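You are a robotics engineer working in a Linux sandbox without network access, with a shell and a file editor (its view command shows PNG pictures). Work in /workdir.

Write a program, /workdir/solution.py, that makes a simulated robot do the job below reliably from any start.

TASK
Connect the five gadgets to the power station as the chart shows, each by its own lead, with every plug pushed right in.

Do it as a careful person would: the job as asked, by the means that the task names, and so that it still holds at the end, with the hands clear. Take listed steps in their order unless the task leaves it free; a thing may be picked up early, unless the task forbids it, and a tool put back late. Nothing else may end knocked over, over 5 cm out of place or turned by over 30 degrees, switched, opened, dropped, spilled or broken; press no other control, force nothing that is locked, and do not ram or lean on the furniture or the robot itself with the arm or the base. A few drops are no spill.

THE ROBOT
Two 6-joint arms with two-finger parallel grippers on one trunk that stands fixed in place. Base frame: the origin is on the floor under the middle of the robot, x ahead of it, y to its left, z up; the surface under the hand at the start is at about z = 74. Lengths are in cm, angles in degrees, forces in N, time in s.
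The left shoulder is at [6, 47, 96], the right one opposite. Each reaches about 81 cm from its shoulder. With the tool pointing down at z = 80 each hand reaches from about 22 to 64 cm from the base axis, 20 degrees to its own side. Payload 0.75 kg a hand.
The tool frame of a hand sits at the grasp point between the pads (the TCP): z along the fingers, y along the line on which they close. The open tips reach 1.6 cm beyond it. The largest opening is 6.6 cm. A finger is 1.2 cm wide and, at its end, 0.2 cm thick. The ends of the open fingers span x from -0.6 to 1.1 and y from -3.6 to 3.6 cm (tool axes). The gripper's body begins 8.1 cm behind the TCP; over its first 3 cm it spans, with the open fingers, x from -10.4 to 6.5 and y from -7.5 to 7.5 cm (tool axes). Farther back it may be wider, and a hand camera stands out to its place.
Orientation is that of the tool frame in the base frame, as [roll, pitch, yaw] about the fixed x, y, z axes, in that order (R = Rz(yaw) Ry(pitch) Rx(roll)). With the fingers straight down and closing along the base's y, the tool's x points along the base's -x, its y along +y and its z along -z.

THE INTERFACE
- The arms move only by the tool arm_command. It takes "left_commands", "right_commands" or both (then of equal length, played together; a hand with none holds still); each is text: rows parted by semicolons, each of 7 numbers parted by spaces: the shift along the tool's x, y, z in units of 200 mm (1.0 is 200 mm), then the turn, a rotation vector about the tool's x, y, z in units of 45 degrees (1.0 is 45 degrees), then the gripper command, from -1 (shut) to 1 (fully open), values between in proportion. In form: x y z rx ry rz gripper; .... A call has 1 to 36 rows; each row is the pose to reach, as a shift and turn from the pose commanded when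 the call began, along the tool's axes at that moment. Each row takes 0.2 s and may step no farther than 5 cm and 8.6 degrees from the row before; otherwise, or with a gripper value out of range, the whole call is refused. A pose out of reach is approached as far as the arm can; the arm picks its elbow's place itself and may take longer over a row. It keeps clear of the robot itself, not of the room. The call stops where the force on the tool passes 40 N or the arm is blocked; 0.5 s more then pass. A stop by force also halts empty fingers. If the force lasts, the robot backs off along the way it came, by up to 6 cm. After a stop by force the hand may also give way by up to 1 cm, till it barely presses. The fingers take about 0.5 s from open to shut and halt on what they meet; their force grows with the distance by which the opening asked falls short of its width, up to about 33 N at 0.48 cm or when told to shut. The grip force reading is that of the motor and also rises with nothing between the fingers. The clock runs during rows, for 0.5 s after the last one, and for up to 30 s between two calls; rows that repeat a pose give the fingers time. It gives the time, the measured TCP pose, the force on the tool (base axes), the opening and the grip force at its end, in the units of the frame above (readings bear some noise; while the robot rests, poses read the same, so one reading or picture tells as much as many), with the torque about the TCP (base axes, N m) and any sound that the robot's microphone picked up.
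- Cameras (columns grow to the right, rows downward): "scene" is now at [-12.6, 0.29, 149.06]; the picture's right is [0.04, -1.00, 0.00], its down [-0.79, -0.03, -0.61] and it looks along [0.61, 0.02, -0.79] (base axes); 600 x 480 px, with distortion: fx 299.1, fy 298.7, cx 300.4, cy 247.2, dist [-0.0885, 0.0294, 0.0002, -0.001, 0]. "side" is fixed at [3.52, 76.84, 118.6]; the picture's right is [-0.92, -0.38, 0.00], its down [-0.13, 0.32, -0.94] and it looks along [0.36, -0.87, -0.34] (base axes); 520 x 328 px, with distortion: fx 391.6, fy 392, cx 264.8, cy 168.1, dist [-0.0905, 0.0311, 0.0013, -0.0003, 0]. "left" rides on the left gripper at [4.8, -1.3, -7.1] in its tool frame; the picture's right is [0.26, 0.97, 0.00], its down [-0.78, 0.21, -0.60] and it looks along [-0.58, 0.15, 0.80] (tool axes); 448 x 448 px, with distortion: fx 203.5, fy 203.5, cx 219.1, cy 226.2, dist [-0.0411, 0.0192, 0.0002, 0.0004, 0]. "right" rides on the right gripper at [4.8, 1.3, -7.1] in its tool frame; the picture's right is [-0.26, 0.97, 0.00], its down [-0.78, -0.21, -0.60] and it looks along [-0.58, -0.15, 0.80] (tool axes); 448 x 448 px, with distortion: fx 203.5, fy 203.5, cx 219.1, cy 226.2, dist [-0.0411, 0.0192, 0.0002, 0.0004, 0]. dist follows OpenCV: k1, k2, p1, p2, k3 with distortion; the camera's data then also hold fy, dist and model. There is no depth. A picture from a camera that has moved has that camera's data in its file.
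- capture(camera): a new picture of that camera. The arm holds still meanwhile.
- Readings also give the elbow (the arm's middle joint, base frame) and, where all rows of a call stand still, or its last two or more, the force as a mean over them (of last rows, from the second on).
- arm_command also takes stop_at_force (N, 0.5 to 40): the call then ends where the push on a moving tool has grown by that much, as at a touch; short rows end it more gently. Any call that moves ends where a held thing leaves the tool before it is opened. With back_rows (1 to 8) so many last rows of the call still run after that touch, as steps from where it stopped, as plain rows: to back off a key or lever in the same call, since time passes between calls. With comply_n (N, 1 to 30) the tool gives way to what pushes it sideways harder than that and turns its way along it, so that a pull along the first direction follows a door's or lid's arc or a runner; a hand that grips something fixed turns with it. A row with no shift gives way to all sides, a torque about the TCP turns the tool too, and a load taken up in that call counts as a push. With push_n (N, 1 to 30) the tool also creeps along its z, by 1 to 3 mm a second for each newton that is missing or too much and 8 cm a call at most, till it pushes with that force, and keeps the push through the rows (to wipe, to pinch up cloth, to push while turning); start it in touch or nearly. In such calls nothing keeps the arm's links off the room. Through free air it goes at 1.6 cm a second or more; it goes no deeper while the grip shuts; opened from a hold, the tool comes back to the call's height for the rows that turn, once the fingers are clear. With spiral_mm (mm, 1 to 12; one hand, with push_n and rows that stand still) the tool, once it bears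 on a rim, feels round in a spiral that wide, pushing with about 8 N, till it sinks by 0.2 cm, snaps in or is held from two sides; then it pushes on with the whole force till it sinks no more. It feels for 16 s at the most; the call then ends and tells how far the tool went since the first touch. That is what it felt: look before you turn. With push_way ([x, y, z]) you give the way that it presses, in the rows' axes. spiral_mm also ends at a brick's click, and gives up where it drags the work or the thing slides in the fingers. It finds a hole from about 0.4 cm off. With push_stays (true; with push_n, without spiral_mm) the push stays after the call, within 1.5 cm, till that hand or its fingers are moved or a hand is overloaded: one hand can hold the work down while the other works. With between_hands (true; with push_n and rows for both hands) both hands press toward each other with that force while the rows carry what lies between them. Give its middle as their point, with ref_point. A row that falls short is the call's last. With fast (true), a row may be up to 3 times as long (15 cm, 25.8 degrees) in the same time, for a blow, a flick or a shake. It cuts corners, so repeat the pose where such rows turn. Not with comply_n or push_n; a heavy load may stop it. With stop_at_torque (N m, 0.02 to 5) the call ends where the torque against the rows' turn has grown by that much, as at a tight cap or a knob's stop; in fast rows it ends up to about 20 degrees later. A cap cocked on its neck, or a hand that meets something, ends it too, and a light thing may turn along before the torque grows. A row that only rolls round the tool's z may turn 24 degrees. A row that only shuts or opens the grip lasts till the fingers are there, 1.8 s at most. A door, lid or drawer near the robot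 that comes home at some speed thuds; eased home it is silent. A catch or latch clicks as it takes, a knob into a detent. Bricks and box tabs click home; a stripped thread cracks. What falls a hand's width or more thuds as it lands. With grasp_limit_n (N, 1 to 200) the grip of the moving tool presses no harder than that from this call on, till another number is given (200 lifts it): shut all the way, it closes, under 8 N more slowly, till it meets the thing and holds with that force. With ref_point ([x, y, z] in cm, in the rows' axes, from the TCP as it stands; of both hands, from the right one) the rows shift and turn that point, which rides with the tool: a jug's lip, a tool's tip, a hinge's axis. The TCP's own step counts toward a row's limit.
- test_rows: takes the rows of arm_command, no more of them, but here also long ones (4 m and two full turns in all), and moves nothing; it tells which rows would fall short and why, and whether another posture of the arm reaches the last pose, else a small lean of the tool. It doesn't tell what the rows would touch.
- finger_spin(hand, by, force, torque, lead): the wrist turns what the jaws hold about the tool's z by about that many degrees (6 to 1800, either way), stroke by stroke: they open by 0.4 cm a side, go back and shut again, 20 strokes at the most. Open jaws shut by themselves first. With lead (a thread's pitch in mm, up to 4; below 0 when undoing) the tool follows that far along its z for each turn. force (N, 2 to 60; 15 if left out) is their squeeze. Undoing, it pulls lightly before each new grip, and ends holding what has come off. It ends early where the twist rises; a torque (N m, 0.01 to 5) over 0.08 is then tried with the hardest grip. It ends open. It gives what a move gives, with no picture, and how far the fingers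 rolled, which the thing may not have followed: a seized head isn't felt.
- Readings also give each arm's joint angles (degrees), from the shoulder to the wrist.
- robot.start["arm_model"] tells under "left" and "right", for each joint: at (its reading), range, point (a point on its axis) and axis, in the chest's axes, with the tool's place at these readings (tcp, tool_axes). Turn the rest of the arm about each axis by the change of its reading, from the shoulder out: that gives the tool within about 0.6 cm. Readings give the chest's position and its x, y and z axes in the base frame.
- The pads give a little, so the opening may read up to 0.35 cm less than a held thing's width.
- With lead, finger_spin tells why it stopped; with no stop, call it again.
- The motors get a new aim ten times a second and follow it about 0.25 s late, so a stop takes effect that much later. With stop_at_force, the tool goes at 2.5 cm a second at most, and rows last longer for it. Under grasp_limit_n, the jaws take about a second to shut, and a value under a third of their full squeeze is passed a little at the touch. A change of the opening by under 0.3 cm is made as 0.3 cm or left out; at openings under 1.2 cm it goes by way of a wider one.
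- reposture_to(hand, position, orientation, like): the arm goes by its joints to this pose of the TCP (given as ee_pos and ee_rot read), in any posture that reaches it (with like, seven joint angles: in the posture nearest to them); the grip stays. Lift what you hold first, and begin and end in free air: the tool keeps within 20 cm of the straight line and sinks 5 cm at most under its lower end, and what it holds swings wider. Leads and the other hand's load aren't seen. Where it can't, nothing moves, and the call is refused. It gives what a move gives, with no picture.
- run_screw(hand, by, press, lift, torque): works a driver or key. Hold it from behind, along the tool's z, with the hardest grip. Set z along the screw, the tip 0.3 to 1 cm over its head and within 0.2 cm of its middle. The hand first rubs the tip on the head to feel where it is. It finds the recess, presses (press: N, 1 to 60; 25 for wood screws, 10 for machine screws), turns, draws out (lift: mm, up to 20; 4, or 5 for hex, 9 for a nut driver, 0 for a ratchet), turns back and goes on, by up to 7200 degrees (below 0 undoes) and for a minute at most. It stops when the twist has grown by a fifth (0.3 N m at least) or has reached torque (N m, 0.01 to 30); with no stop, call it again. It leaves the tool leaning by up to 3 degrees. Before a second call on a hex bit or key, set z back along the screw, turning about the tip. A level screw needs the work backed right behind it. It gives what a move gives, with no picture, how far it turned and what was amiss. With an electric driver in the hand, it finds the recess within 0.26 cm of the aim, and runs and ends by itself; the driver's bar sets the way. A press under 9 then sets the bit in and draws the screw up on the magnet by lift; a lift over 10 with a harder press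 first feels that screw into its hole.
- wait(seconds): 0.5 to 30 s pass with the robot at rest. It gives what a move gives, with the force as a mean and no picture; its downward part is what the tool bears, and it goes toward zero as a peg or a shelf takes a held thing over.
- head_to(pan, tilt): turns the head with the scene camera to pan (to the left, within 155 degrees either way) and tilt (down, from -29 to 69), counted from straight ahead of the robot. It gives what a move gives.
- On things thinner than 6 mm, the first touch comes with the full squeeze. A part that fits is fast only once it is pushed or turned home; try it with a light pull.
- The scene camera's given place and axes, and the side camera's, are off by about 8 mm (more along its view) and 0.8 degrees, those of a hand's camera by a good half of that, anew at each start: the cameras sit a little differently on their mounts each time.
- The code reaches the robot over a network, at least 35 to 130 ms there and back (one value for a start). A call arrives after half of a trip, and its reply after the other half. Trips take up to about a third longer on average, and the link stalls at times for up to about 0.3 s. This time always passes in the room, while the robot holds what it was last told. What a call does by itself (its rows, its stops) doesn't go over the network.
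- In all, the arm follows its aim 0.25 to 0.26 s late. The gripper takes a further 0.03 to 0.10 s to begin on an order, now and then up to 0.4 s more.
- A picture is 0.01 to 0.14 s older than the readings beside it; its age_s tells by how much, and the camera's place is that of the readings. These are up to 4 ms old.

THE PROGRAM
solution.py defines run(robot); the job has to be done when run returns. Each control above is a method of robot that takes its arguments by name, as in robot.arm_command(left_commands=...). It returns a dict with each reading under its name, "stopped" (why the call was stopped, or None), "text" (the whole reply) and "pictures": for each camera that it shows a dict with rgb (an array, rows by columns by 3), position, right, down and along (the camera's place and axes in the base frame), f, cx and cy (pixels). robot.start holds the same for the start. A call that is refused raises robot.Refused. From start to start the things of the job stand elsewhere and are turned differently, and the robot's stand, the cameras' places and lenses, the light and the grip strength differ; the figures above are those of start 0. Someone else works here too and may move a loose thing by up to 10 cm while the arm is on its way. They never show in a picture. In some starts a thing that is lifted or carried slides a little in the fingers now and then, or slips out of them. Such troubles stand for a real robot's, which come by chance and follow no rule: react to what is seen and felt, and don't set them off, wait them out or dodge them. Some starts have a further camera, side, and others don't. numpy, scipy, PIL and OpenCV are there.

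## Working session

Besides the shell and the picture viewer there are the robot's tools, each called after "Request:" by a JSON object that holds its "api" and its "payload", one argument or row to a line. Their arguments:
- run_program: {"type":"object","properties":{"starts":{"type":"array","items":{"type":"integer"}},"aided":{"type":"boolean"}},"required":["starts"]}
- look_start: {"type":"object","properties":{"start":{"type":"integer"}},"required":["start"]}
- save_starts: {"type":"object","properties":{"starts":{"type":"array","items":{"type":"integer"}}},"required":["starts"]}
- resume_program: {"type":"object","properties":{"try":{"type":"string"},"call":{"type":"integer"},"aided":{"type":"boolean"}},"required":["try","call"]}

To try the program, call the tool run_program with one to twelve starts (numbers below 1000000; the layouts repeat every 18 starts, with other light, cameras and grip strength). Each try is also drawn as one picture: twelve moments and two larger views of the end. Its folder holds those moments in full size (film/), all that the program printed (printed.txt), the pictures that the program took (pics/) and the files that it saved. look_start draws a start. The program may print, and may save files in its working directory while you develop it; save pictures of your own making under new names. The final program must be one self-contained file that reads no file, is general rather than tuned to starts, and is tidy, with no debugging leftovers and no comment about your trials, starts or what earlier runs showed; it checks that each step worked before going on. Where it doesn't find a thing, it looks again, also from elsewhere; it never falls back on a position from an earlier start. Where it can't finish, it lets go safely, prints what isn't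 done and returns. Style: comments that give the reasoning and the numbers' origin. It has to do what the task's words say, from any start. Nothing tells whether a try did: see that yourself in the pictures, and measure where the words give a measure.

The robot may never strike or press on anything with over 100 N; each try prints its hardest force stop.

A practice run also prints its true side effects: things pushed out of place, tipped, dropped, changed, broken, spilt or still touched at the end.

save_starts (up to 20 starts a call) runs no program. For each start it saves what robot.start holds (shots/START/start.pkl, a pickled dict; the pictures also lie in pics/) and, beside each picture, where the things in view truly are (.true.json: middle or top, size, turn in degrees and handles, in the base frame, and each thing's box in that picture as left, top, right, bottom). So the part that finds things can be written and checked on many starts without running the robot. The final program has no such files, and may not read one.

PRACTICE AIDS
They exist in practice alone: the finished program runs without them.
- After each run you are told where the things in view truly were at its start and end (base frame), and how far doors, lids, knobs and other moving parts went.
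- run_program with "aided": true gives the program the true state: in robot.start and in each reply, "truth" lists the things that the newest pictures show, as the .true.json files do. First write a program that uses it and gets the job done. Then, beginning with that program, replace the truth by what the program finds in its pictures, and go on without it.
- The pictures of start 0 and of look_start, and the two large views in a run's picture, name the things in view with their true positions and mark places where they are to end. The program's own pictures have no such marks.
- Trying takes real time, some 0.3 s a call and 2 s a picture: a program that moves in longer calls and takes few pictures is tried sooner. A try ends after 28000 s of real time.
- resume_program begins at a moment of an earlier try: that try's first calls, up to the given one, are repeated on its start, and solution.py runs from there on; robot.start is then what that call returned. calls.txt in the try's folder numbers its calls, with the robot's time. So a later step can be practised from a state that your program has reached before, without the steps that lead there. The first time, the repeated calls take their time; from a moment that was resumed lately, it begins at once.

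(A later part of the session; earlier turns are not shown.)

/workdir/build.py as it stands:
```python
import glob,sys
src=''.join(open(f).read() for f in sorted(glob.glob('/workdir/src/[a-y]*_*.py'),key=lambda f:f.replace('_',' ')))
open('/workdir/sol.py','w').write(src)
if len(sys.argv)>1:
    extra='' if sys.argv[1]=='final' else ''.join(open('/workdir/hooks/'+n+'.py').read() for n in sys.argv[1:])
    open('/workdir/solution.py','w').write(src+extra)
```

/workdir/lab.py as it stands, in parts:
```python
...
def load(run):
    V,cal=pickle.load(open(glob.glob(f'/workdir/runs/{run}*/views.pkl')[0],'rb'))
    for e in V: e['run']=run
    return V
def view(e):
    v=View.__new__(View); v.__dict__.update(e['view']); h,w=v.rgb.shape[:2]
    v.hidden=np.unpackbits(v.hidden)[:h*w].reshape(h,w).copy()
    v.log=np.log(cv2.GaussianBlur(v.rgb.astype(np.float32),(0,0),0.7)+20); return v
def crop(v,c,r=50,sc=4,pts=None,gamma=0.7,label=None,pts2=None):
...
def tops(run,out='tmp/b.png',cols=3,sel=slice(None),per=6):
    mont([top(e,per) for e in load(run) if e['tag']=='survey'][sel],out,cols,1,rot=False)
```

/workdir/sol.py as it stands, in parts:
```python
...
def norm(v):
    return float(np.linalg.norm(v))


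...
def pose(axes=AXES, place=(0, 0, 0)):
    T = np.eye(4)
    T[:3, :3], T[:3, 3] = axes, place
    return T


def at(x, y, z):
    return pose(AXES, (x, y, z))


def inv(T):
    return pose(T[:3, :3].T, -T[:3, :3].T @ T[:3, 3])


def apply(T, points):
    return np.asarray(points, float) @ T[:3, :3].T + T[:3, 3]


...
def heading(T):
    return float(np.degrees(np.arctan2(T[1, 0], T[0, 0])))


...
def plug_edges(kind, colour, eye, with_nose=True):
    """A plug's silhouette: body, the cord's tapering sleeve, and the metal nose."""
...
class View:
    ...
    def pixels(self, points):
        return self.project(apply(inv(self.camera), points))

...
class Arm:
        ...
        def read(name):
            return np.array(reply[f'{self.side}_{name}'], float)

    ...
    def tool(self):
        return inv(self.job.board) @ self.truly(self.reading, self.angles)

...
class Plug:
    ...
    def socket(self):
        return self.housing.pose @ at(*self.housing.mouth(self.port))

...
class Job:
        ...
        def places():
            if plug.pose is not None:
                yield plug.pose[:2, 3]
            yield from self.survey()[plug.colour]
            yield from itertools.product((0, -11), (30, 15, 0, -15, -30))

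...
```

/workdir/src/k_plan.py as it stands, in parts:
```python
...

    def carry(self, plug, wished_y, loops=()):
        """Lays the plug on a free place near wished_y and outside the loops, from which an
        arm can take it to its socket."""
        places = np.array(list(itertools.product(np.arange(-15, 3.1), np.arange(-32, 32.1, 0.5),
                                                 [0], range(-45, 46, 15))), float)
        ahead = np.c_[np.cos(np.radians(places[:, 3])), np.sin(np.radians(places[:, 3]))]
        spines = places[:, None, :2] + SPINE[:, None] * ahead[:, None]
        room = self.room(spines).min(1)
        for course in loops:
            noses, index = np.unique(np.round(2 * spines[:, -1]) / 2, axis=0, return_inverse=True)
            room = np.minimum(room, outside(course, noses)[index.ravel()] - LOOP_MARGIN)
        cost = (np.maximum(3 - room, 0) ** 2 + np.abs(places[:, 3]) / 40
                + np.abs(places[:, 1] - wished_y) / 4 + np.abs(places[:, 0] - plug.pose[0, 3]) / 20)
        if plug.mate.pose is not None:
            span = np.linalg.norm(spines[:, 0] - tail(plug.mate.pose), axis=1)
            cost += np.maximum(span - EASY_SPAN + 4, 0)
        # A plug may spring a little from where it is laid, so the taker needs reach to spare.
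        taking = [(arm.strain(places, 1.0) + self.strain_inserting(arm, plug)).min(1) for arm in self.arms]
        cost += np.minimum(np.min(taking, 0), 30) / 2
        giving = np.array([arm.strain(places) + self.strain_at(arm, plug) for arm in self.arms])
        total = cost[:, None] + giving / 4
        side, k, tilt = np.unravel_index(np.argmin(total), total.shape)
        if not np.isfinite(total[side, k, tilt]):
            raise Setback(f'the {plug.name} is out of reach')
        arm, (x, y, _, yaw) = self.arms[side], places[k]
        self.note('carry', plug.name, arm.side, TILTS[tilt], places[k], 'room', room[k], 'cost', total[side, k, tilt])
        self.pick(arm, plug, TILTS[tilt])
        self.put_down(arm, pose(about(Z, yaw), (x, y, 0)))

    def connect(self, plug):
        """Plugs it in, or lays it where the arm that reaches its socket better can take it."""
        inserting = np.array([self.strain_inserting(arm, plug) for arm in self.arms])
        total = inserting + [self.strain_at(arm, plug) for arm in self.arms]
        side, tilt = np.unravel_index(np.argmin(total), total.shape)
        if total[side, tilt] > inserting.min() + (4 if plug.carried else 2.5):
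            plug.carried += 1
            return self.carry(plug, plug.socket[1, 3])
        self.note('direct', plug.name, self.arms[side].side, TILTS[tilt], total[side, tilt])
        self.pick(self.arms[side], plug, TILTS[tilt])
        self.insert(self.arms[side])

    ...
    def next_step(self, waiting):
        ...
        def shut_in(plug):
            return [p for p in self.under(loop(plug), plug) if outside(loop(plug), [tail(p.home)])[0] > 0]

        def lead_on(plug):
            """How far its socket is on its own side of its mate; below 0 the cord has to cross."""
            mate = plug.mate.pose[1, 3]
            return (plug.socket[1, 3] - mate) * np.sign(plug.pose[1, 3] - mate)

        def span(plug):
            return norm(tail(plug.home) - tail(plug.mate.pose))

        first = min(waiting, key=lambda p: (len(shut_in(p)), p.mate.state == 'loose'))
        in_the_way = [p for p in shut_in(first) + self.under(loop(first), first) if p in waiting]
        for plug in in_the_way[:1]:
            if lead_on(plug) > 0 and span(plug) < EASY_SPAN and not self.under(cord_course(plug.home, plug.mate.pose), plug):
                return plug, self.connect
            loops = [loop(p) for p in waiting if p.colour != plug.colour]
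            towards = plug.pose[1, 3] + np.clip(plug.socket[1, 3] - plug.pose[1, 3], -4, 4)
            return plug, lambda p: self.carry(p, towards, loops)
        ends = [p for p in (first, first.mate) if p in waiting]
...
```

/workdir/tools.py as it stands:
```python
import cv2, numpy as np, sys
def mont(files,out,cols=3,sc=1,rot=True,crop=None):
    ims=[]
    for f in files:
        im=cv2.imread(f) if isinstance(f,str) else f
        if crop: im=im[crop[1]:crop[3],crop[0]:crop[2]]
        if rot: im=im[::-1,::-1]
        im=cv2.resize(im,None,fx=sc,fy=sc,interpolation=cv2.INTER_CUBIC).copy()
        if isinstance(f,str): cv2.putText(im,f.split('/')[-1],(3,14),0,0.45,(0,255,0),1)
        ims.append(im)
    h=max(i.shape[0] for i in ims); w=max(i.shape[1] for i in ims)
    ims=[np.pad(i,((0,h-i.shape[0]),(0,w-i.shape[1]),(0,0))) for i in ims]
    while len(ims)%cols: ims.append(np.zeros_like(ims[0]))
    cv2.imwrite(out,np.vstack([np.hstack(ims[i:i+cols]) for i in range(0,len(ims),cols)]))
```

View /workdir/tmp/b.png

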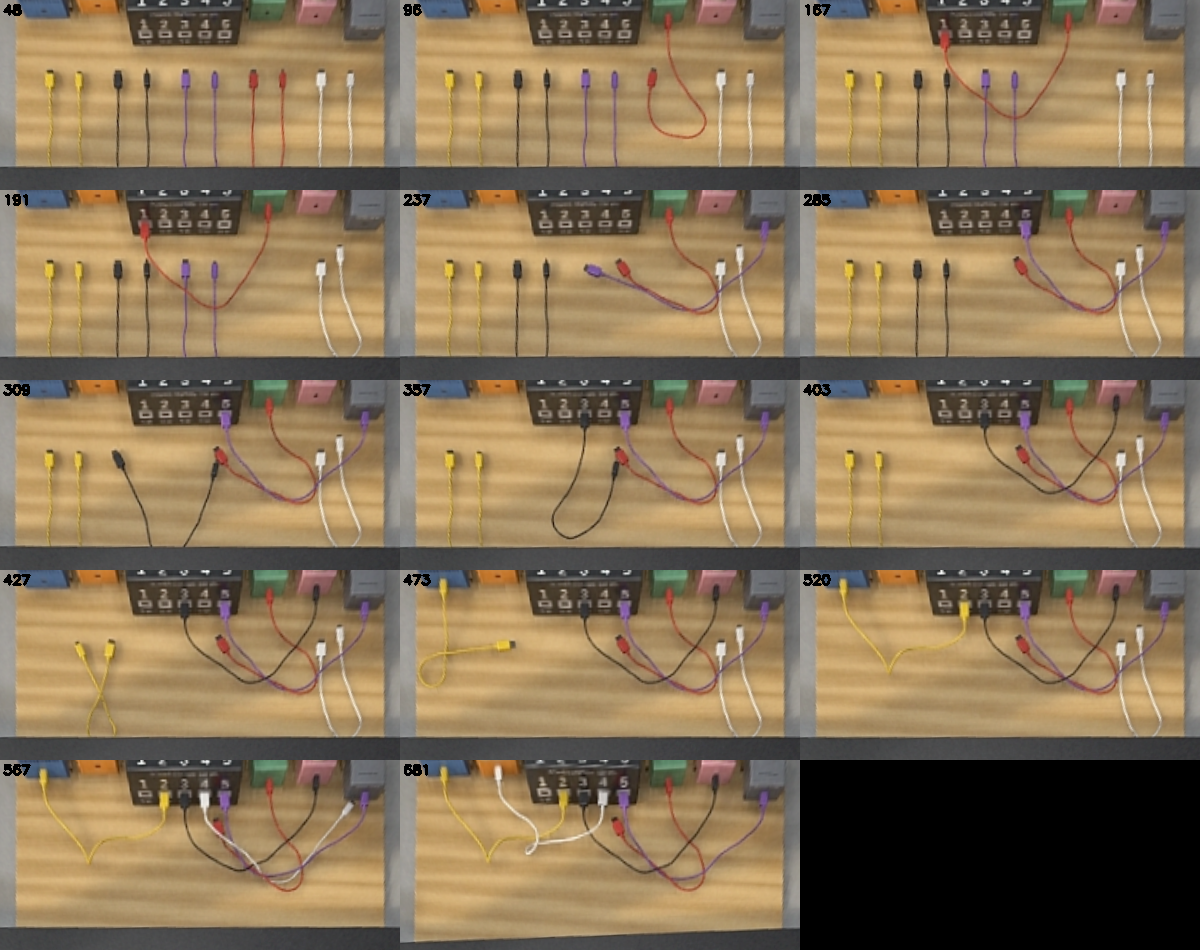

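```bash
cd /workdir; python3 - <<'E'
p='src/k_plan.py'; s=open(p).read()
s=s.replace('''    def carry(self, plug, wished_y, loops=()):
        """Lays the plug on a free place near wished_y and outside the loops, from which an
        arm can take it to its socket."""''','''    def carry(self, plug, wished_y=None, loops=()):
        """Lays the plug on a free place, near wished_y and outside the loops, from which an
        arm can take it to its socket."""''')
s=s.replace('''        cost = (np.maximum(3 - room, 0) ** 2 + np.abs(places[:, 3]) / 40
                + np.abs(places[:, 1] - wished_y) / 4 + np.abs(places[:, 0] - plug.pose[0, 3]) / 20)
''','''        cost = (np.maximum(3 - room, 0) ** 2 + np.abs(places[:, 3]) / 40
                + np.linalg.norm(places[:, :2] - plug.pose[:2, 3], axis=1) / 40)
        if wished_y is not None:
            cost += np.abs(places[:, 1] - wished_y) / 5
''')
s=s.replace("cost += np.minimum(np.min(taking, 0), 30) / 2","cost += np.minimum(np.min(taking, 0), 30)")
s=s.replace("total = cost[:, None] + giving / 4","total = cost[:, None] + giving / 2")
s=s.replace("return self.carry(plug, plug.socket[1, 3])","return self.carry(plug)")
s=s.replace("first = min(waiting, key=lambda p: (len(shut_in(p)), p.mate.state == 'loose'))","first = min(waiting, key=lambda p: (len(shut_in(p)), p.mate.state == 'loose', -p.carried))")
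open(p,'w').write(s)
E
python3 build.py; ./py tmp/simplan.py 0 1 2 3 4 5 6 8 9 12 15 16
```

```text
0 [38. -2.] psR15>-14,-7,0 pwR15 rsR15 rwR15>-3,-0,0 rwL15 bsL15>-12,-2,0 bwL15 bsR15 ywL15 ysL15 wwR15 wsR15>-12,-2,0 wsL15 psR15
1 [44.  4.] psL15>-14,-7,0 pwL37 rsR23 rwR15>-8,-2,0 rwL15 bsL15>-12,-2,0 bwL15 bsR15 ywL15 ysL15 wwR15>-15,-10,0 wwL24 wsR15>-12,-2,0 wsL15 psR15
2 [38. -7.] psR15>-14,-7,0 pwR15 rsR15 rwR15>-6,4,0 rwL15 bsL15>-15,-1,0 bwL15>-5,10,0 bwR15 bsR15 ywL18 ysL15 wwR15 wsR15>-12,2,0 wsL15 psR15
3 [43.  3.] psL15>-14,-7,0 pwL15>-2,-2,0 pwR25 rsR15 rwR15>-4,-2,0 rwL15 bsL15>-12,-2,0 bwL15 bsR15 ywL15 ysL15 wwR15>-14,-11,-15 wwL24 wsR15>-12,-2,0 wsL15 psR15
4 [43. -2.] psR15>-14,-7,0 pwR19 rsR15 rwR15>-6,0,0 rwL15 bsL15>-12,-2,0 bwL28 bsR15 ywL15 ysL15 wwR21 wsR15>-12,-2,0 wsL15 psR15
5 [44. -6.] psR15>-14,-7,0 pwR15 rsR15 rwR15>-6,4,0 rwL19 bsL15>-15,-2,0 bwL15>-8,8,0 bwR26 bsR15 ywL31 ysL15 wwR15 wsR15>-14,1,0 wsL15 psR15
6 [43.  3.] psL15>-14,-7,0 pwL37 rsR16 rwR15>-5,-2,0 rwL15 bsL15>-12,-2,0 bwL15 bsR15 ywL15 ysL15 wwR15>-15,-10,0 wwL23 wsR15>-12,-2,0 wsL15 psR15
8 [39. -1.] psR15>-14,-7,0 pwR15 rsR15 rwR15>-3,-1,0 rwL15 bsL15>0,-1,0 bwL15 bsR15 ywL15 ysL15 wwR15 wsR15>-12,-2,0 wsL15 psR15
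9 [39. -6.] psR15>-14,-7,0 pwR15 rsR15 rwR15>-5,3,0 rwL15 bsL15>-14,-2,0 bwL15>-7,9,0 bwR15 bsR15 ywL18 ysL15 wwR15 wsR15>-12,0,0 wsL15 psR15
12 [44. -7.] psR15>-14,-7,0 pwR15 rsR15 rwR15>-7,5,0 rwL23 bsL15>-15,1,0 bwL15>-6,10,0 bwR20 bsR15 ywL37 ysL15 wwR15 wsR15>-12,4,0 wsL16 psR15
15 [43. -7.] psR15>-14,-7,0 pwR15 rsR15 rwR15>-7,4,0 rwL19 bsL15>-15,0,0 bwL15>-7,10,0 bwR18 bsR15 ywL32 ysL15 wwR15 wsR15>-12,3,0 wsL15 psR15
16 [43. -0.] psR15>-14,-7,0 pwR26 rsR15 rwR15>-5,0,0 rwL15 bsL15>-12,-2,0 bwL24 bsR15 ywL15 ysL15 wwR28 wsR15>-12,-2,0 wsL15 psR15
```

```bash
cd /workdir; python3 - <<'E'
p='src/k_plan.py'; s=open(p).read()
s=s.replace('''        cost = (np.maximum(3 - room, 0) ** 2 + np.abs(places[:, 3]) / 40
''','''        cost = (np.maximum(3 - room, 0) ** 2 + np.maximum(6 - room, 0) / 3 + np.abs(places[:, 3]) / 40
''')
open(p,'w').write(s)
E
python3 build.py rec main; ./py tmp/simplan.py 0 1 3 12
```

```text
0 [38. -2.] psR15>-15,-7,0 pwR15 rsR15 rwR15>1,2,0 rwL15 bsL15>-15,1,0 bwL15 bsR15 ywL15 ysL15 wwR15 wsR15>-15,2,0 wsL15 psR15
1 [44.  4.] psL15>-15,-7,0 pwL37 rsR23 rwR15>-14,2,0 rwL15 bsL15>-15,0,0 bwL15 bsR15 ywL15 ysL15 wwR15>-15,-14,-30 wwL24 wsR15>-15,2,0 wsL15 psR15
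3 [43.  3.] psL15>-15,-7,0 pwL15>-3,-4,0 pwR25 rsR15 rwR15>-10,2,0 rwL15 bsL15>-15,1,0 bwL15 bsR15 ywL15 ysL15 wwR15>-15,-14,-30 wwL25 wsR15>-15,2,0 wsL15 psR15
12 [44. -7.] psR15>-15,-7,0 pwR15 rsR15 rwR15>-8,4,0 rwL23 bsL15>-15,2,0 bwL15>-12,8,0 bwR20 bsR15 ywL37 ysL15 wwR15 wsR15>-15,3,0 wsL16 psR15
```

Request:
{"api": "run_program", "payload": {
  "starts": [0,1,12],
  "aided": true
}}

```text
start 0: the program ran to its end; ended at 1289 s after 897 calls; force stops 12, the hardest at 40 N; side effects: none; picture: runs/022_start0/film.png
truly, at the start (base frame, cm): red charging lead middle [27.2, -15.5, 75.1]; red wide plug middle [38.6, -12.6, 75.3], turned -90.0 degrees; red small plug middle [38.6, -18.4, 75.5], turned -90.0 degrees; yellow charging lead middle [27.2, 25.0, 75.1]; yellow wide plug middle [38.6, 27.9, 75.3], turned -90.0 degrees; yellow small plug middle [38.5, 22.1, 75.3], turned -90.0 degrees; black charging lead middle [27.2, 11.5, 75.1]; black wide plug middle [38.6, 14.4, 75.3], turned -90.0 degrees; black small plug middle [38.6, 8.6, 75.5], turned -90.0 degrees; white charging lead middle [27.2, -29.0, 75.1]; white wide plug middle [38.6, -26.1, 75.3], turned -90.0 degrees; white small plug middle [38.5, -31.9, 75.3], turned -90.0 degrees; purple charging lead middle [27.2, -2.0, 75.1]; purple wide plug middle [38.6, 0.9, 75.3], turned -90.0 degrees; purple small plug middle [38.5, -4.9, 75.3], turned -90.0 degrees; charging board middle [37.7, -2.0, 76.0], turned -90.0 degrees
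truly, at the end (base frame, cm): red charging lead middle [38.2, -4.6, 76.0]; red wide plug middle [45.4, 8.6, 78.0], turned -87.0 degrees; red small plug middle [50.0, -14.9, 77.1], turned -92.0 degrees; yellow charging lead middle [37.6, 29.1, 75.6]; yellow wide plug middle [45.2, 29.9, 75.3], turned -121.0 degrees; yellow small plug middle [51.0, 28.8, 77.1], turned -92.0 degrees; black charging lead middle [38.0, -11.4, 75.8]; black wide plug middle [37.3, 8.3, 75.4], turned 0.0 degrees; black small plug middle [49.2, -24.3, 77.1], turned -91.0 degrees; white charging lead middle [35.2, -16.3, 75.9]; white wide plug middle [45.2, -2.8, 78.1], turned -87.0 degrees; white small plug middle [40.6, -32.8, 75.3], turned -143.0 degrees; purple charging lead middle [36.6, -19.0, 76.3]; purple wide plug middle [45.1, -6.5, 78.0], turned -89.0 degrees; purple small plug middle [45.5, -33.7, 77.1], turned -93.0 degrees; battery pack middle [51.9, -33.9, 76.9], turned -91.0 degrees
[295] result red wide plug stuck err
Setback: the red wide plug did not go into its socket.
Setback: the fingers closed to 0.00 cm on the black wide plug.
Setback: the fingers closed to 0.00 cm on the black wide plug.
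Setback: the fingers closed to 0.00 cm on the black wide plug.
Setback: the white small plug is no longer there.
Setback: the white small plug is no longer there.
Setback: the white small plug is no longer there.
Setback: the yellow wide plug is not to be seen.
Setback: the yellow wide plug is not to be seen.
Setback: the left arm was stopped on its way.
ps~ pw rs rw~ rw rw~ rw bs~ ps bw bw bw bs ww ws~ ws~ ws~ ys
real 982 sim 1289.0 calls 897 home 7 pops 0

start 1: the program ran to its end; ended at 1183 s after 990 calls; force stops 21, the hardest at 40 N; side effects: none; picture: runs/022_start1/film.png
truly, at the start (base frame, cm): red charging lead middle [33.8, -9.2, 75.1]; red wide plug middle [45.2, -6.4, 75.3], turned -90.0 degrees; red small plug middle [45.2, -12.2, 75.5], turned -90.0 degrees; yellow charging lead middle [34.0, 31.3, 75.1]; yellow wide plug middle [45.4, 34.1, 75.3], turned -90.0 degrees; yellow small plug middle [45.3, 28.3, 75.3], turned -90.0 degrees; black charging lead middle [33.9, 17.8, 75.1]; black wide plug middle [45.4, 20.6, 75.3], turned -90.0 degrees; black small plug middle [45.4, 14.8, 75.5], turned -90.0 degrees; white charging lead middle [33.7, -22.7, 75.1]; white wide plug middle [45.1, -19.9, 75.3], turned -90.0 degrees; white small plug middle [45.0, -25.7, 75.3], turned -90.0 degrees; purple charging lead middle [33.9, 4.3, 75.1]; purple wide plug middle [45.3, 7.1, 75.3], turned -90.0 degrees; purple small plug middle [45.1, 1.3, 75.3], turned -90.0 degrees; charging board middle [44.4, 4.2, 76.0], turned -90.0 degrees
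truly, at the end (base frame, cm): red charging lead middle [44.1, 1.7, 76.3]; red wide plug middle [51.2, 14.7, 78.1], turned -87.0 degrees; red small plug middle [56.1, -8.8, 77.1], turned -92.0 degrees; yellow charging lead middle [46.9, 23.7, 76.3]; yellow wide plug middle [51.2, 11.1, 78.1], turned -92.0 degrees; yellow small plug middle [56.8, 34.6, 77.1], turned -89.0 degrees; black charging lead middle [48.1, -6.6, 77.3]; black wide plug middle [51.2, 7.1, 78.1], turned -87.0 degrees; black small plug middle [55.2, -18.2, 77.1], turned 87.0 degrees; white charging lead middle [46.8, 15.6, 77.5]; white wide plug middle [51.2, 3.5, 78.1], turned -93.0 degrees; white small plug middle [57.7, 24.1, 77.1], turned -90.0 degrees; purple charging lead middle [42.7, -14.1, 75.9]; purple wide plug middle [51.2, -0.5, 78.0], turned -87.0 degrees; purple small plug middle [51.9, -27.8, 77.0], turned -91.0 degrees; battery pack middle [58.4, -27.9, 76.9], turned -90.0 degrees
[133] result purple wide plug missed err
[147] result purple wide plug stuck err
Setback: the purple wide plug did not go into its socket.
ps~ pw pw rs rw~ rw bw bs~ bs yw ys ww~ ww~ ww~ ww~ ww ws~ ws ps
real 1060 sim 1182.9 calls 990 home 10 pops 0

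start 12: the program ran to its end; ended at 1179 s after 898 calls; force stops 16, the hardest at 40 N; side effects: none; picture: runs/022_start12/film.png
truly, at the start (base frame, cm): red charging lead middle [33.8, -21.1, 75.1]; red wide plug middle [45.2, -18.0, 75.3], turned -89.0 degrees; red small plug middle [45.3, -23.8, 75.5], turned -89.0 degrees; yellow charging lead middle [33.0, 19.3, 75.1]; yellow wide plug middle [44.3, 22.5, 75.3], turned -89.0 degrees; yellow small plug middle [44.3, 16.7, 75.3], turned -89.0 degrees; black charging lead middle [33.3, 5.9, 75.1]; black wide plug middle [44.6, 9.0, 75.3], turned -89.0 degrees; black small plug middle [44.7, 3.2, 75.5], turned -89.0 degrees; white charging lead middle [34.1, -34.6, 75.1]; white wide plug middle [45.4, -31.5, 75.3], turned -89.0 degrees; white small plug middle [45.4, -37.3, 75.3], turned -89.0 degrees; purple charging lead middle [33.5, -7.6, 75.1]; purple wide plug middle [44.9, -4.5, 75.3], turned -89.0 degrees; purple small plug middle [44.9, -10.3, 75.3], turned -89.0 degrees; charging board middle [44.0, -7.4, 76.0], turned -89.0 degrees
truly, at the end (base frame, cm): red charging lead middle [44.2, -10.1, 76.2]; red wide plug middle [50.9, 3.2, 78.1], turned -87.0 degrees; red small plug middle [56.3, -20.1, 77.1], turned -91.0 degrees; yellow charging lead middle [47.3, 11.8, 76.3]; yellow wide plug middle [51.0, -0.5, 78.1], turned -91.0 degrees; yellow small plug middle [56.0, 23.3, 77.1], turned -89.0 degrees; black charging lead middle [48.3, -18.1, 76.7]; black wide plug middle [51.0, -4.5, 78.1], turned -87.0 degrees; black small plug middle [55.8, -29.6, 77.1], turned -111.0 degrees; white charging lead middle [47.4, 5.1, 77.1]; white wide plug middle [51.1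, -8.1, 78.1], turned -92.0 degrees; white small plug middle [57.2, 12.8, 77.1], turned -89.0 degrees; purple charging lead middle [43.1, -25.6, 75.9]; purple wide plug middle [51.2, -12.0, 78.0], turned -89.0 degrees; purple small plug middle [52.5, -39.2, 77.1], turned -89.0 degrees; battery pack middle [58.9, -39.1, 76.9], turned -89.0 degrees
Setback: the night light is not where it was.
ps~ pw rs rw~ rw~ rw bw~ bw bs bs yw~ yw ys ww ws~ ws ps
real 1029 sim 1178.8 calls 898 home 10 pops 0
```

```bash
cd /workdir; cat > tmp/tp.py <<'E'
from lab import *
tops(sys.argv[1],cols=4,per=4,out=sys.argv[2] if len(sys.argv)>2 else 'tmp/b.png')
E
./py tmp/tp.py 022_start0; ./py tmp/tp.py 022_start1/ tmp/c.png 2>/dev/null || ./py tmp/tp.py '022_start[1]' tmp/c.png; grep -E "direct|carry|grip|floor|result|aim" runs/022_start0/log.txt | cut -c1-150
```

```text
[50] carry purple small plug right 15 [-12.  -6.   0.   0.] room 1.83 cost 3.26
[64] grip -0.16 0.04 0.01 1.29 1.19
[78] direct purple wide plug right 15 0.0
[93] grip -0.22 0.42 -0.01 1.68 1.57
[111] floor -0.15 -0.05 0.02
[124] aim purple wide plug -0.12 3.0 [ 7.98 -4.62  2.95] err [ 0.06  0.04 -0.19] -6.1
[134] result purple wide plug home err [ 0.04  0.11 -0.19] -5.8
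[141] direct red small plug right 15 0.0
[155] grip -0.04 0.27 0.28 1.19 1.08
[173] floor -0.19 -0.1 0.08
[186] aim red small plug -0.12 0.0 [ 13.01 -12.9    1.9 ] err [ 0.09  0.15 -0.2 ] 0.3
[195] result red small plug home err [ 0.11  0.17 -0.25] -0.0
[202] carry red wide plug right 15 [-7.  -2.5  0.   0. ] room 2.6 cost 1.61
[216] grip -0.14 0.19 0.21 1.68 1.57
[230] direct red wide plug left 12 2.14
[244] grip -0.17 -0.01 0.01 1.68 1.57
[262] floor 0.64 0.59 0.02
[275] aim red wide plug 0.0 0.0 [ 7.66 10.54  3.47] err [ 0.35  0.16 -0.29] 4.1
[295] result red wide plug stuck err [ 0.37  0.09 -0.23] 7.0
[308] carry red wide plug right 15 [2. 4. 0. 0.] room 3.55 cost 1.11
[323] grip -0.07 0.09 0.1 1.68 1.57
[337] direct red wide plug left 15 0.0
[351] grip -0.15 0.02 -0.01 1.68 1.57
[369] floor -0.15 -0.19 0.02
[382] aim red wide plug 0.0 0.0 [ 8.03 10.6   3.18] err [ 0.33  0.11 -0.29] 3.9
[400] result red wide plug home err [ 0.4   0.11 -0.24] 6.1
[407] carry black small plug left 15 [3.  1.5 0.  0. ] room 2.53 cost 2.57
[421] grip -0.12 0.04 0.07 1.15 1.08
[435] direct purple small plug right 15 0.0
[449] grip 0.05 0.1 0.11 1.29 1.19
[467] floor -0.03 -0.08 0.08
[479] aim purple small plug 0.0 3.0 [  8.91 -31.58   2.17] err [ 0.25  0.53 -0.03] -6.8
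[488] result purple small plug home err [ 0.24  0.54 -0.1 ] -6.7
[495] direct black wide plug left 16 0.44
[509] grip 0.96 0.08 0.02 0.0 0.0
[517] direct black wide plug left 15 0.35
[531] grip -0.05 0.02 -0.07 0.0 0.0
[539] direct black wide plug left 15 0.32
[553] grip -0.06 0.03 -0.06 0.0 0.0
[561] direct black small plug right 15 0.0
[575] grip -0.23 0.01 0.03 1.15 1.08
[593] floor -0.12 -0.06 0.09
[606] aim black small plug -0.12 3.0 [ 12.52 -22.28   1.97] err [ 0.25  0.29 -0.2 ] -4.2
[615] result black small plug home err [ 0.29  0.29 -0.17] -5.2
[638] direct white wide plug right 15 0.0
[652] grip 0.0 0.16 0.14 1.68 1.57
[670] floor -0.27 -0.14 0.03
[683] aim white wide plug 0.0 0.0 [ 8.04 -1.08  2.97] err [ 0.04  0.06 -0.28] 2.1
[693] result white wide plug home err [ 0.14  0.1  -0.41] -6.2
[715] carry white small plug right 15 [-9.  6.  0.  0.] room 4.84 cost 0.83
[738] carry white small plug right 15 [-9.   6.5  0.   0. ] room 5.03 cost 0.78
[759] carry white small plug right 7 [-9.  6.  0.  0.] room 5.08 cost 1.27
[835] direct yellow small plug left 15 0.0
[849] grip -0.13 0.04 0.1 1.26 1.19
[867] floor -0.13 -0.11 0.04
[880] aim yellow small plug 0.0 0.0 [13.39 30.66  2.09] err [ 0.37  0.08 -0.28] -1.3
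[892] result yellow small plug home err [ 0.4   0.03 -0.26] 2.2
```

View /workdir/tmp/b.png

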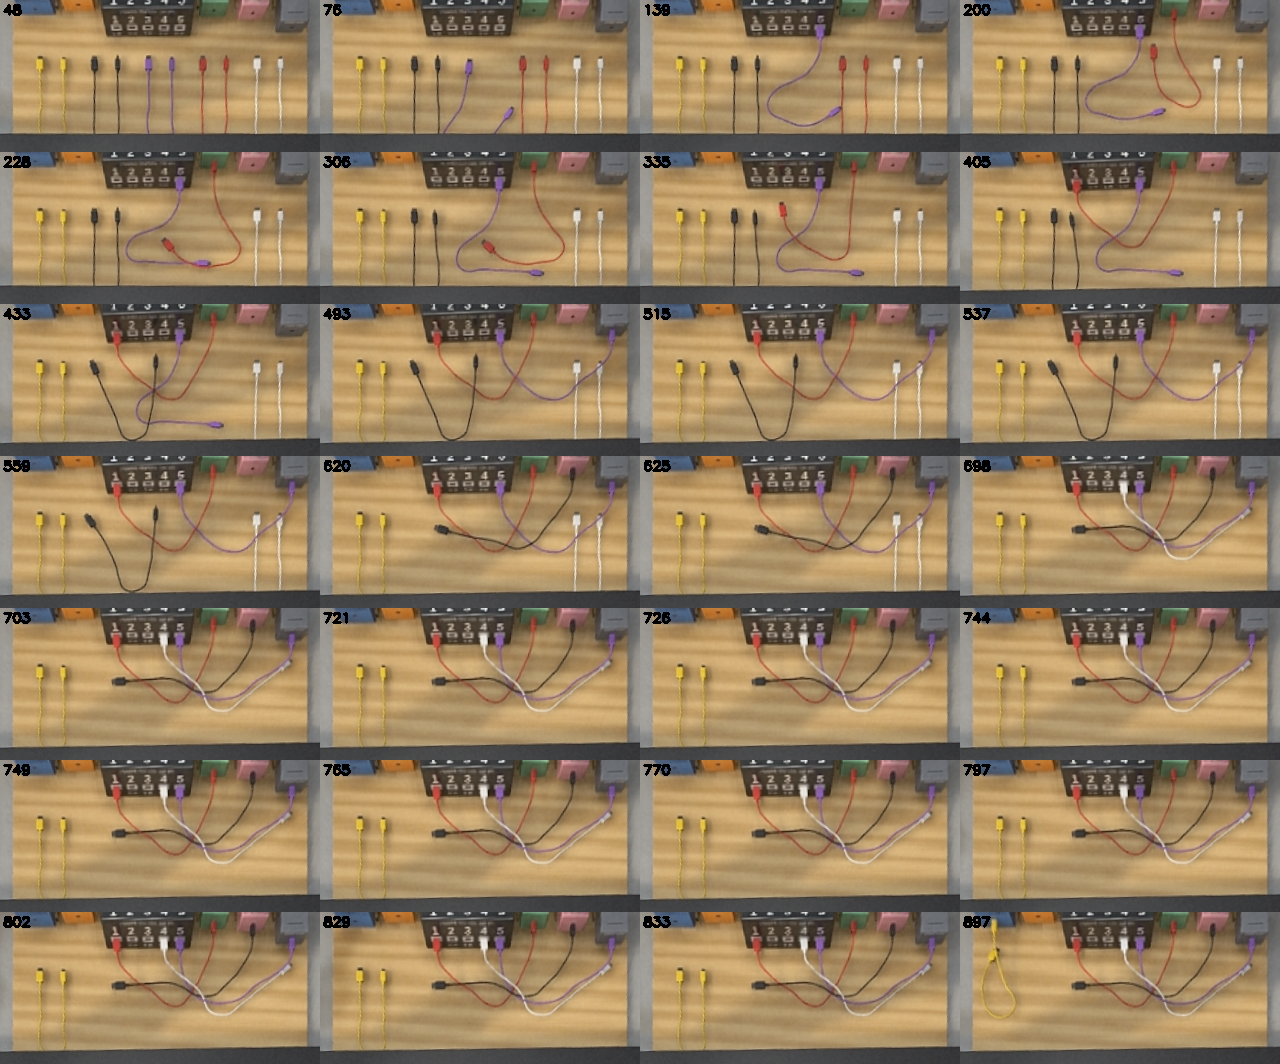

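```bash
cd /workdir; awk -F'[][]' '$2>=493 && $2<=560' runs/022_start0/log.txt | grep -v housing | cut -c1-190; cat > tmp/sh.py <<'E'
# show kept views between two call numbers, cropped round the plug
from lab import *
run,a,b=sys.argv[1],int(sys.argv[2]),int(sys.argv[3]); r=int(sys.argv[4]) if len(sys.argv)>4 else 80
tags=sys.argv[5].split(',') if len(sys.argv)>5 else None
ims=[]
for e in load(run):
    if a<=e['n']<=b and e['tag'] not in('survey','chart') and (not tags or e['tag'] in tags):
        v=view(e); T=v.tool@e['held'] if 'held' in e else e['ppose']
        if T is None: T=v.tool@at(0,0,6)
        pts=v.pixels(apply(T,plug_edges(e['kind'],e['plug'].split()[0],apply(inv(T),v.camera[:3,3]))[:,:3]))
        c=np.clip(v.pixels(T[:3,3]),-50,500)
        ims.append(crop(v,c,r,320/(2*r),pts,label=f"{e['n']} {e['tag']}"))
mont(ims[:16],'tmp/b.png',4,1,rot=False)
E
./py tmp/sh.py 022_start0 493 560 100
```

```text
[493] overview 240 354
[493] survey yew 0,30 -1 | yef 1,24 2 | blw 1,16 -148 | blb 2,1 178 | whw -19,14 -71 | whf -19,17 90 B [38.5 -1.6] -1
[495] board 85 145 [ 0.22  0.12 -0.03  0.22 -0.23 -0.09]
[495] patch [('wide', False, 0.85), ('barrel', False, 0.53), ('wide', True, 0.49)] [ 1.28 16.51  0.39] 21.29
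[495] spot err [ 0.46  0.3  -0.01] -2 90 [74.9, 75.8]
[495] direct black wide plug left 16 0.44
[497] board 105 146 [-0.11  0.15 -0.08  0.23 -0.3  -0.75]
[497] patch [('wide', False, 0.66), ('barrel', False, 0.49), ('wide', True, 0.46)] [ 1.29 16.41  0.39] -157.89
[497] spot err [ 0.47  0.2  -0.01] -1 90 [74.9, 75.8]
[497] cords black wide plug 0 0.59
[500] low 30 65 [-0.06  0.04 -0.   -0.52 -0.65  0.76] err [ 0.47  0.2  -0.01] -1 90 [74.9, 75.8]
[509] grip 0.96 0.08 0.02 0.0 0.0
[512] CK {}
[515] overview 248 354
[515] survey yew 0,30 -2 | yef 1,24 -0 | blw 1,16 -149 | blb 2,1 177 | whw -19,14 -70 | whf -19,17 90 B [38.5 -1.6] -1
[517] board 169 272 [-0.    0.14 -0.01  0.22 -0.29 -0.24]
[517] patch [('wide', True, 0.78), ('barrel', False, 0.66), ('wide', False, 0.66)] [ 1.04 16.63  0.86] 23.71
[517] spot err [0.22 0.41 0.46] 1 90 [74.9, 75.8]
[517] direct black wide plug left 15 0.35
[519] board 135 184 [-0.03  0.08 -0.02  0.24 -0.16 -0.17]
[519] patch [('wide', False, 0.89), ('barrel', False, 0.66), ('wide', True, 0.51)] [ 1.18 16.37  0.4 ] 21.85
[519] spot err [0.36 0.16 0.  ] -1 90 [74.9, 75.8]
[519] cords black wide plug 0 inf
[522] low 33 50 [ 0.21  0.05  0.   -2.35 -1.11  0.52] err [0.36 0.16 0.  ] -1 90 [74.9, 75.8]
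[531] grip -0.05 0.02 -0.07 0.0 0.0
[534] CK {}
[537] overview 245 354
[537] survey yew 0,30 -1 | yef 1,24 3 | blw 1,17 35 | blb 2,1 -2 | whw -19,18 72 | whf -19,17 90 B [38.5 -1.6] -1
[539] board 168 268 [ 0.01  0.14  0.    0.2  -0.25 -0.17]
[539] patch [('wide', False, 0.88), ('wide', True, 0.78), ('barrel', False, 0.53)] [ 1.16 16.68  0.41] 28.89
[539] spot err [0.25 0.16 0.01] 0 90 [74.9, 75.8]
[539] direct black wide plug left 15 0.32
[541] board 134 173 [-0.02  0.08  0.    0.2  -0.22 -0.22]
[541] patch [('wide', False, 0.88), ('wide', True, 0.67), ('barrel', False, 0.64)] [ 1.24 16.68  0.4 ] 28.63
[541] spot err [0.32 0.16 0.  ] 0 90 [74.9, 75.8]
[541] cords black wide plug 0 inf
[544] low 28 35 [ 0.16 -0.    0.02 -2.33 -1.72 -0.48] err [0.32 0.16 0.  ] 0 90 [74.9, 75.8]
[553] grip -0.06 0.03 -0.06 0.0 0.0
[556] CK {}
[559] overview 244 354
[559] survey yew 0,30 -1 | yef 1,24 4 | blw 0,17 43 | blb 2,1 -3 | whw -19,17 -71 | whf -19,17 90 B [38.5 -1.6] -1
```

View /workdir/tmp/b.png

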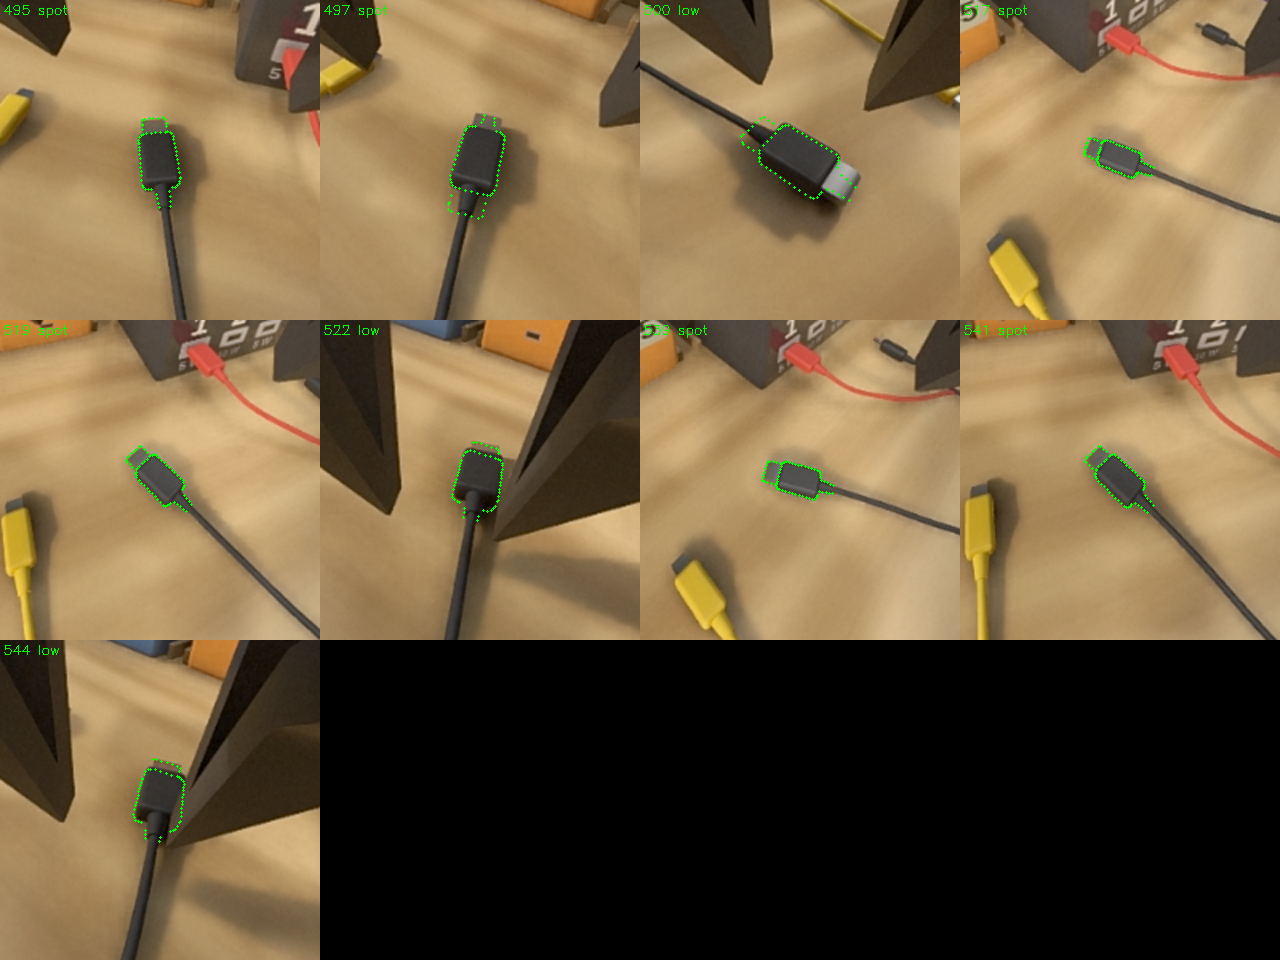

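```bash
cd /workdir; sed -n '496,503p;514,524p' runs/022_start0/calls.txt | cut -c1-260; cat > tmp/t.py <<'E'
from lab import *
for e in load('022_start0'):
    if 490<=e['n']<=545 and e['tag']!='survey':
        v=view(e); print(e['n'],v.angles,heading(v.tool@pose(np.diag([-1.,1,-1]))),v.tool[:3,3])
E
./py tmp/t.py
```

```text
496 634.4 s arm_command
497 634.5 s capture
498 639.1 s arm_command
499 639.9 s arm_command
500 639.9 s capture
501 640.7 s arm_command
502 641.5 s arm_command
503 645.1 s arm_command
514 664.4 s head_to
515 664.5 s capture
516 670.4 s arm_command
517 670.5 s capture
518 676.5 s arm_command
519 676.6 s capture
520 678.0 s arm_command
521 680.7 s arm_command
522 680.8 s capture
523 682.1 s arm_command
524 683.3 s arm_command
495 [ 48.6  23.7 101.4 -12.2  47.   60.2] -0.18863883147555185 [-0.41 16.33  9.16]
497 [ 49.6  29.7  97.3 -16.7  50.5  85. ] 21.255344362223873 [ 0.27 16.26  6.44]
500 [ 42.2  44.2  71.7   2.5  80.8 175.2] 131.08107614728587 [ 1.65 16.45  5.54]
517 [ 36.3   9.8 108.1  14.6  48.1 -30.8] -61.775335755980855 [-0.37 20.24 16.11]
519 [ 39.9  10.3 110.5   5.3  41.3   1.6] -38.11197998154816 [-0.25 19.59 14.81]
522 [ 51.3  30.3 103.7 -14.4  41.9  86.6] 21.294841554411295 [-2.7  15.78  3.18]
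539 [ 35.2  10.7 107.3  15.   48.3 -32.5] -62.09980127186171 [ 0.37 20.55 15.92]
541 [ 40.7  10.8 110.1   2.9  41.4   9. ] -32.8155760300594 [-0.1  19.43 14.65]
544 [ 50.9  30.8 102.2 -14.4  44.8  92.8] 28.279789541019827 [-2.35 16.13  3.36]
```

```bash
cd /workdir; awk -F'[][]' '$2>=698 && $2<=725' runs/022_start0/log.txt | grep -v -E "housing|board" | cut -c1-190; ./py tmp/sh.py 022_start0 698 762 70
```

```text
[698] overview 251 354
[698] survey yew 0,30 -1 | yef 0,24 2 | blw -2,10 92 | whf -19,13 90 B [38.5 -1.6] -1
[700] spot err [-22.01  44.33   0.  ] -39 90 [74.9, 75.7]
[703] overview 250 354
[703] survey yew 0,30 -1 | yef 0,24 2 | blw -2,10 93 | whf -19,13 90 B [38.5 -1.6] -1
[705] spot err [-22.01  44.33   0.  ] -39 90 [74.9, 75.7]
[707] spot err [-22.01  44.33   0.  ] -39 90 [74.9, 75.7]
[709] spot err [-22.01  44.33   0.  ] -39 90 [74.9, 75.7]
[711] spot err [-22.01  44.33   0.  ] -39 90 [74.9, 75.7]
[713] patch [('flat', False, 0.27), ('flat', True, 0.18)] [-0.82 10.46  0.4 ] -55.28
[713] spot err [-22.01  44.33   0.  ] -39 90 [74.9, 75.7]
[715] patch [('flat', False, 0.61), ('flat', True, 0.53)] [ 3.12 -6.9   0.41] 30.72
[715] patch [('flat', False, 0.58), ('flat', True, 0.49)] [-0.66 -9.02  0.4 ] -153.05
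[715] spot err [ 0.47 24.26  0.01] 82 90 [74.9, 75.7]
[715] carry white small plug right 15 [-9.  6.  0.  0.] room 4.84 cost 0.83
[718] spot err [ 0.47 24.26  0.01] 82 90 [74.9, 75.7]
[718] CK {}
[721] overview 248 354
[721] survey yew 0,30 -2 | yef 0,24 3 | blw -2,10 92 | whf -19,7 -90 B [38.5 -1.6] -1
[723] spot err [-22.01  37.89   0.  ] -39 90 [74.9, 75.7]
```

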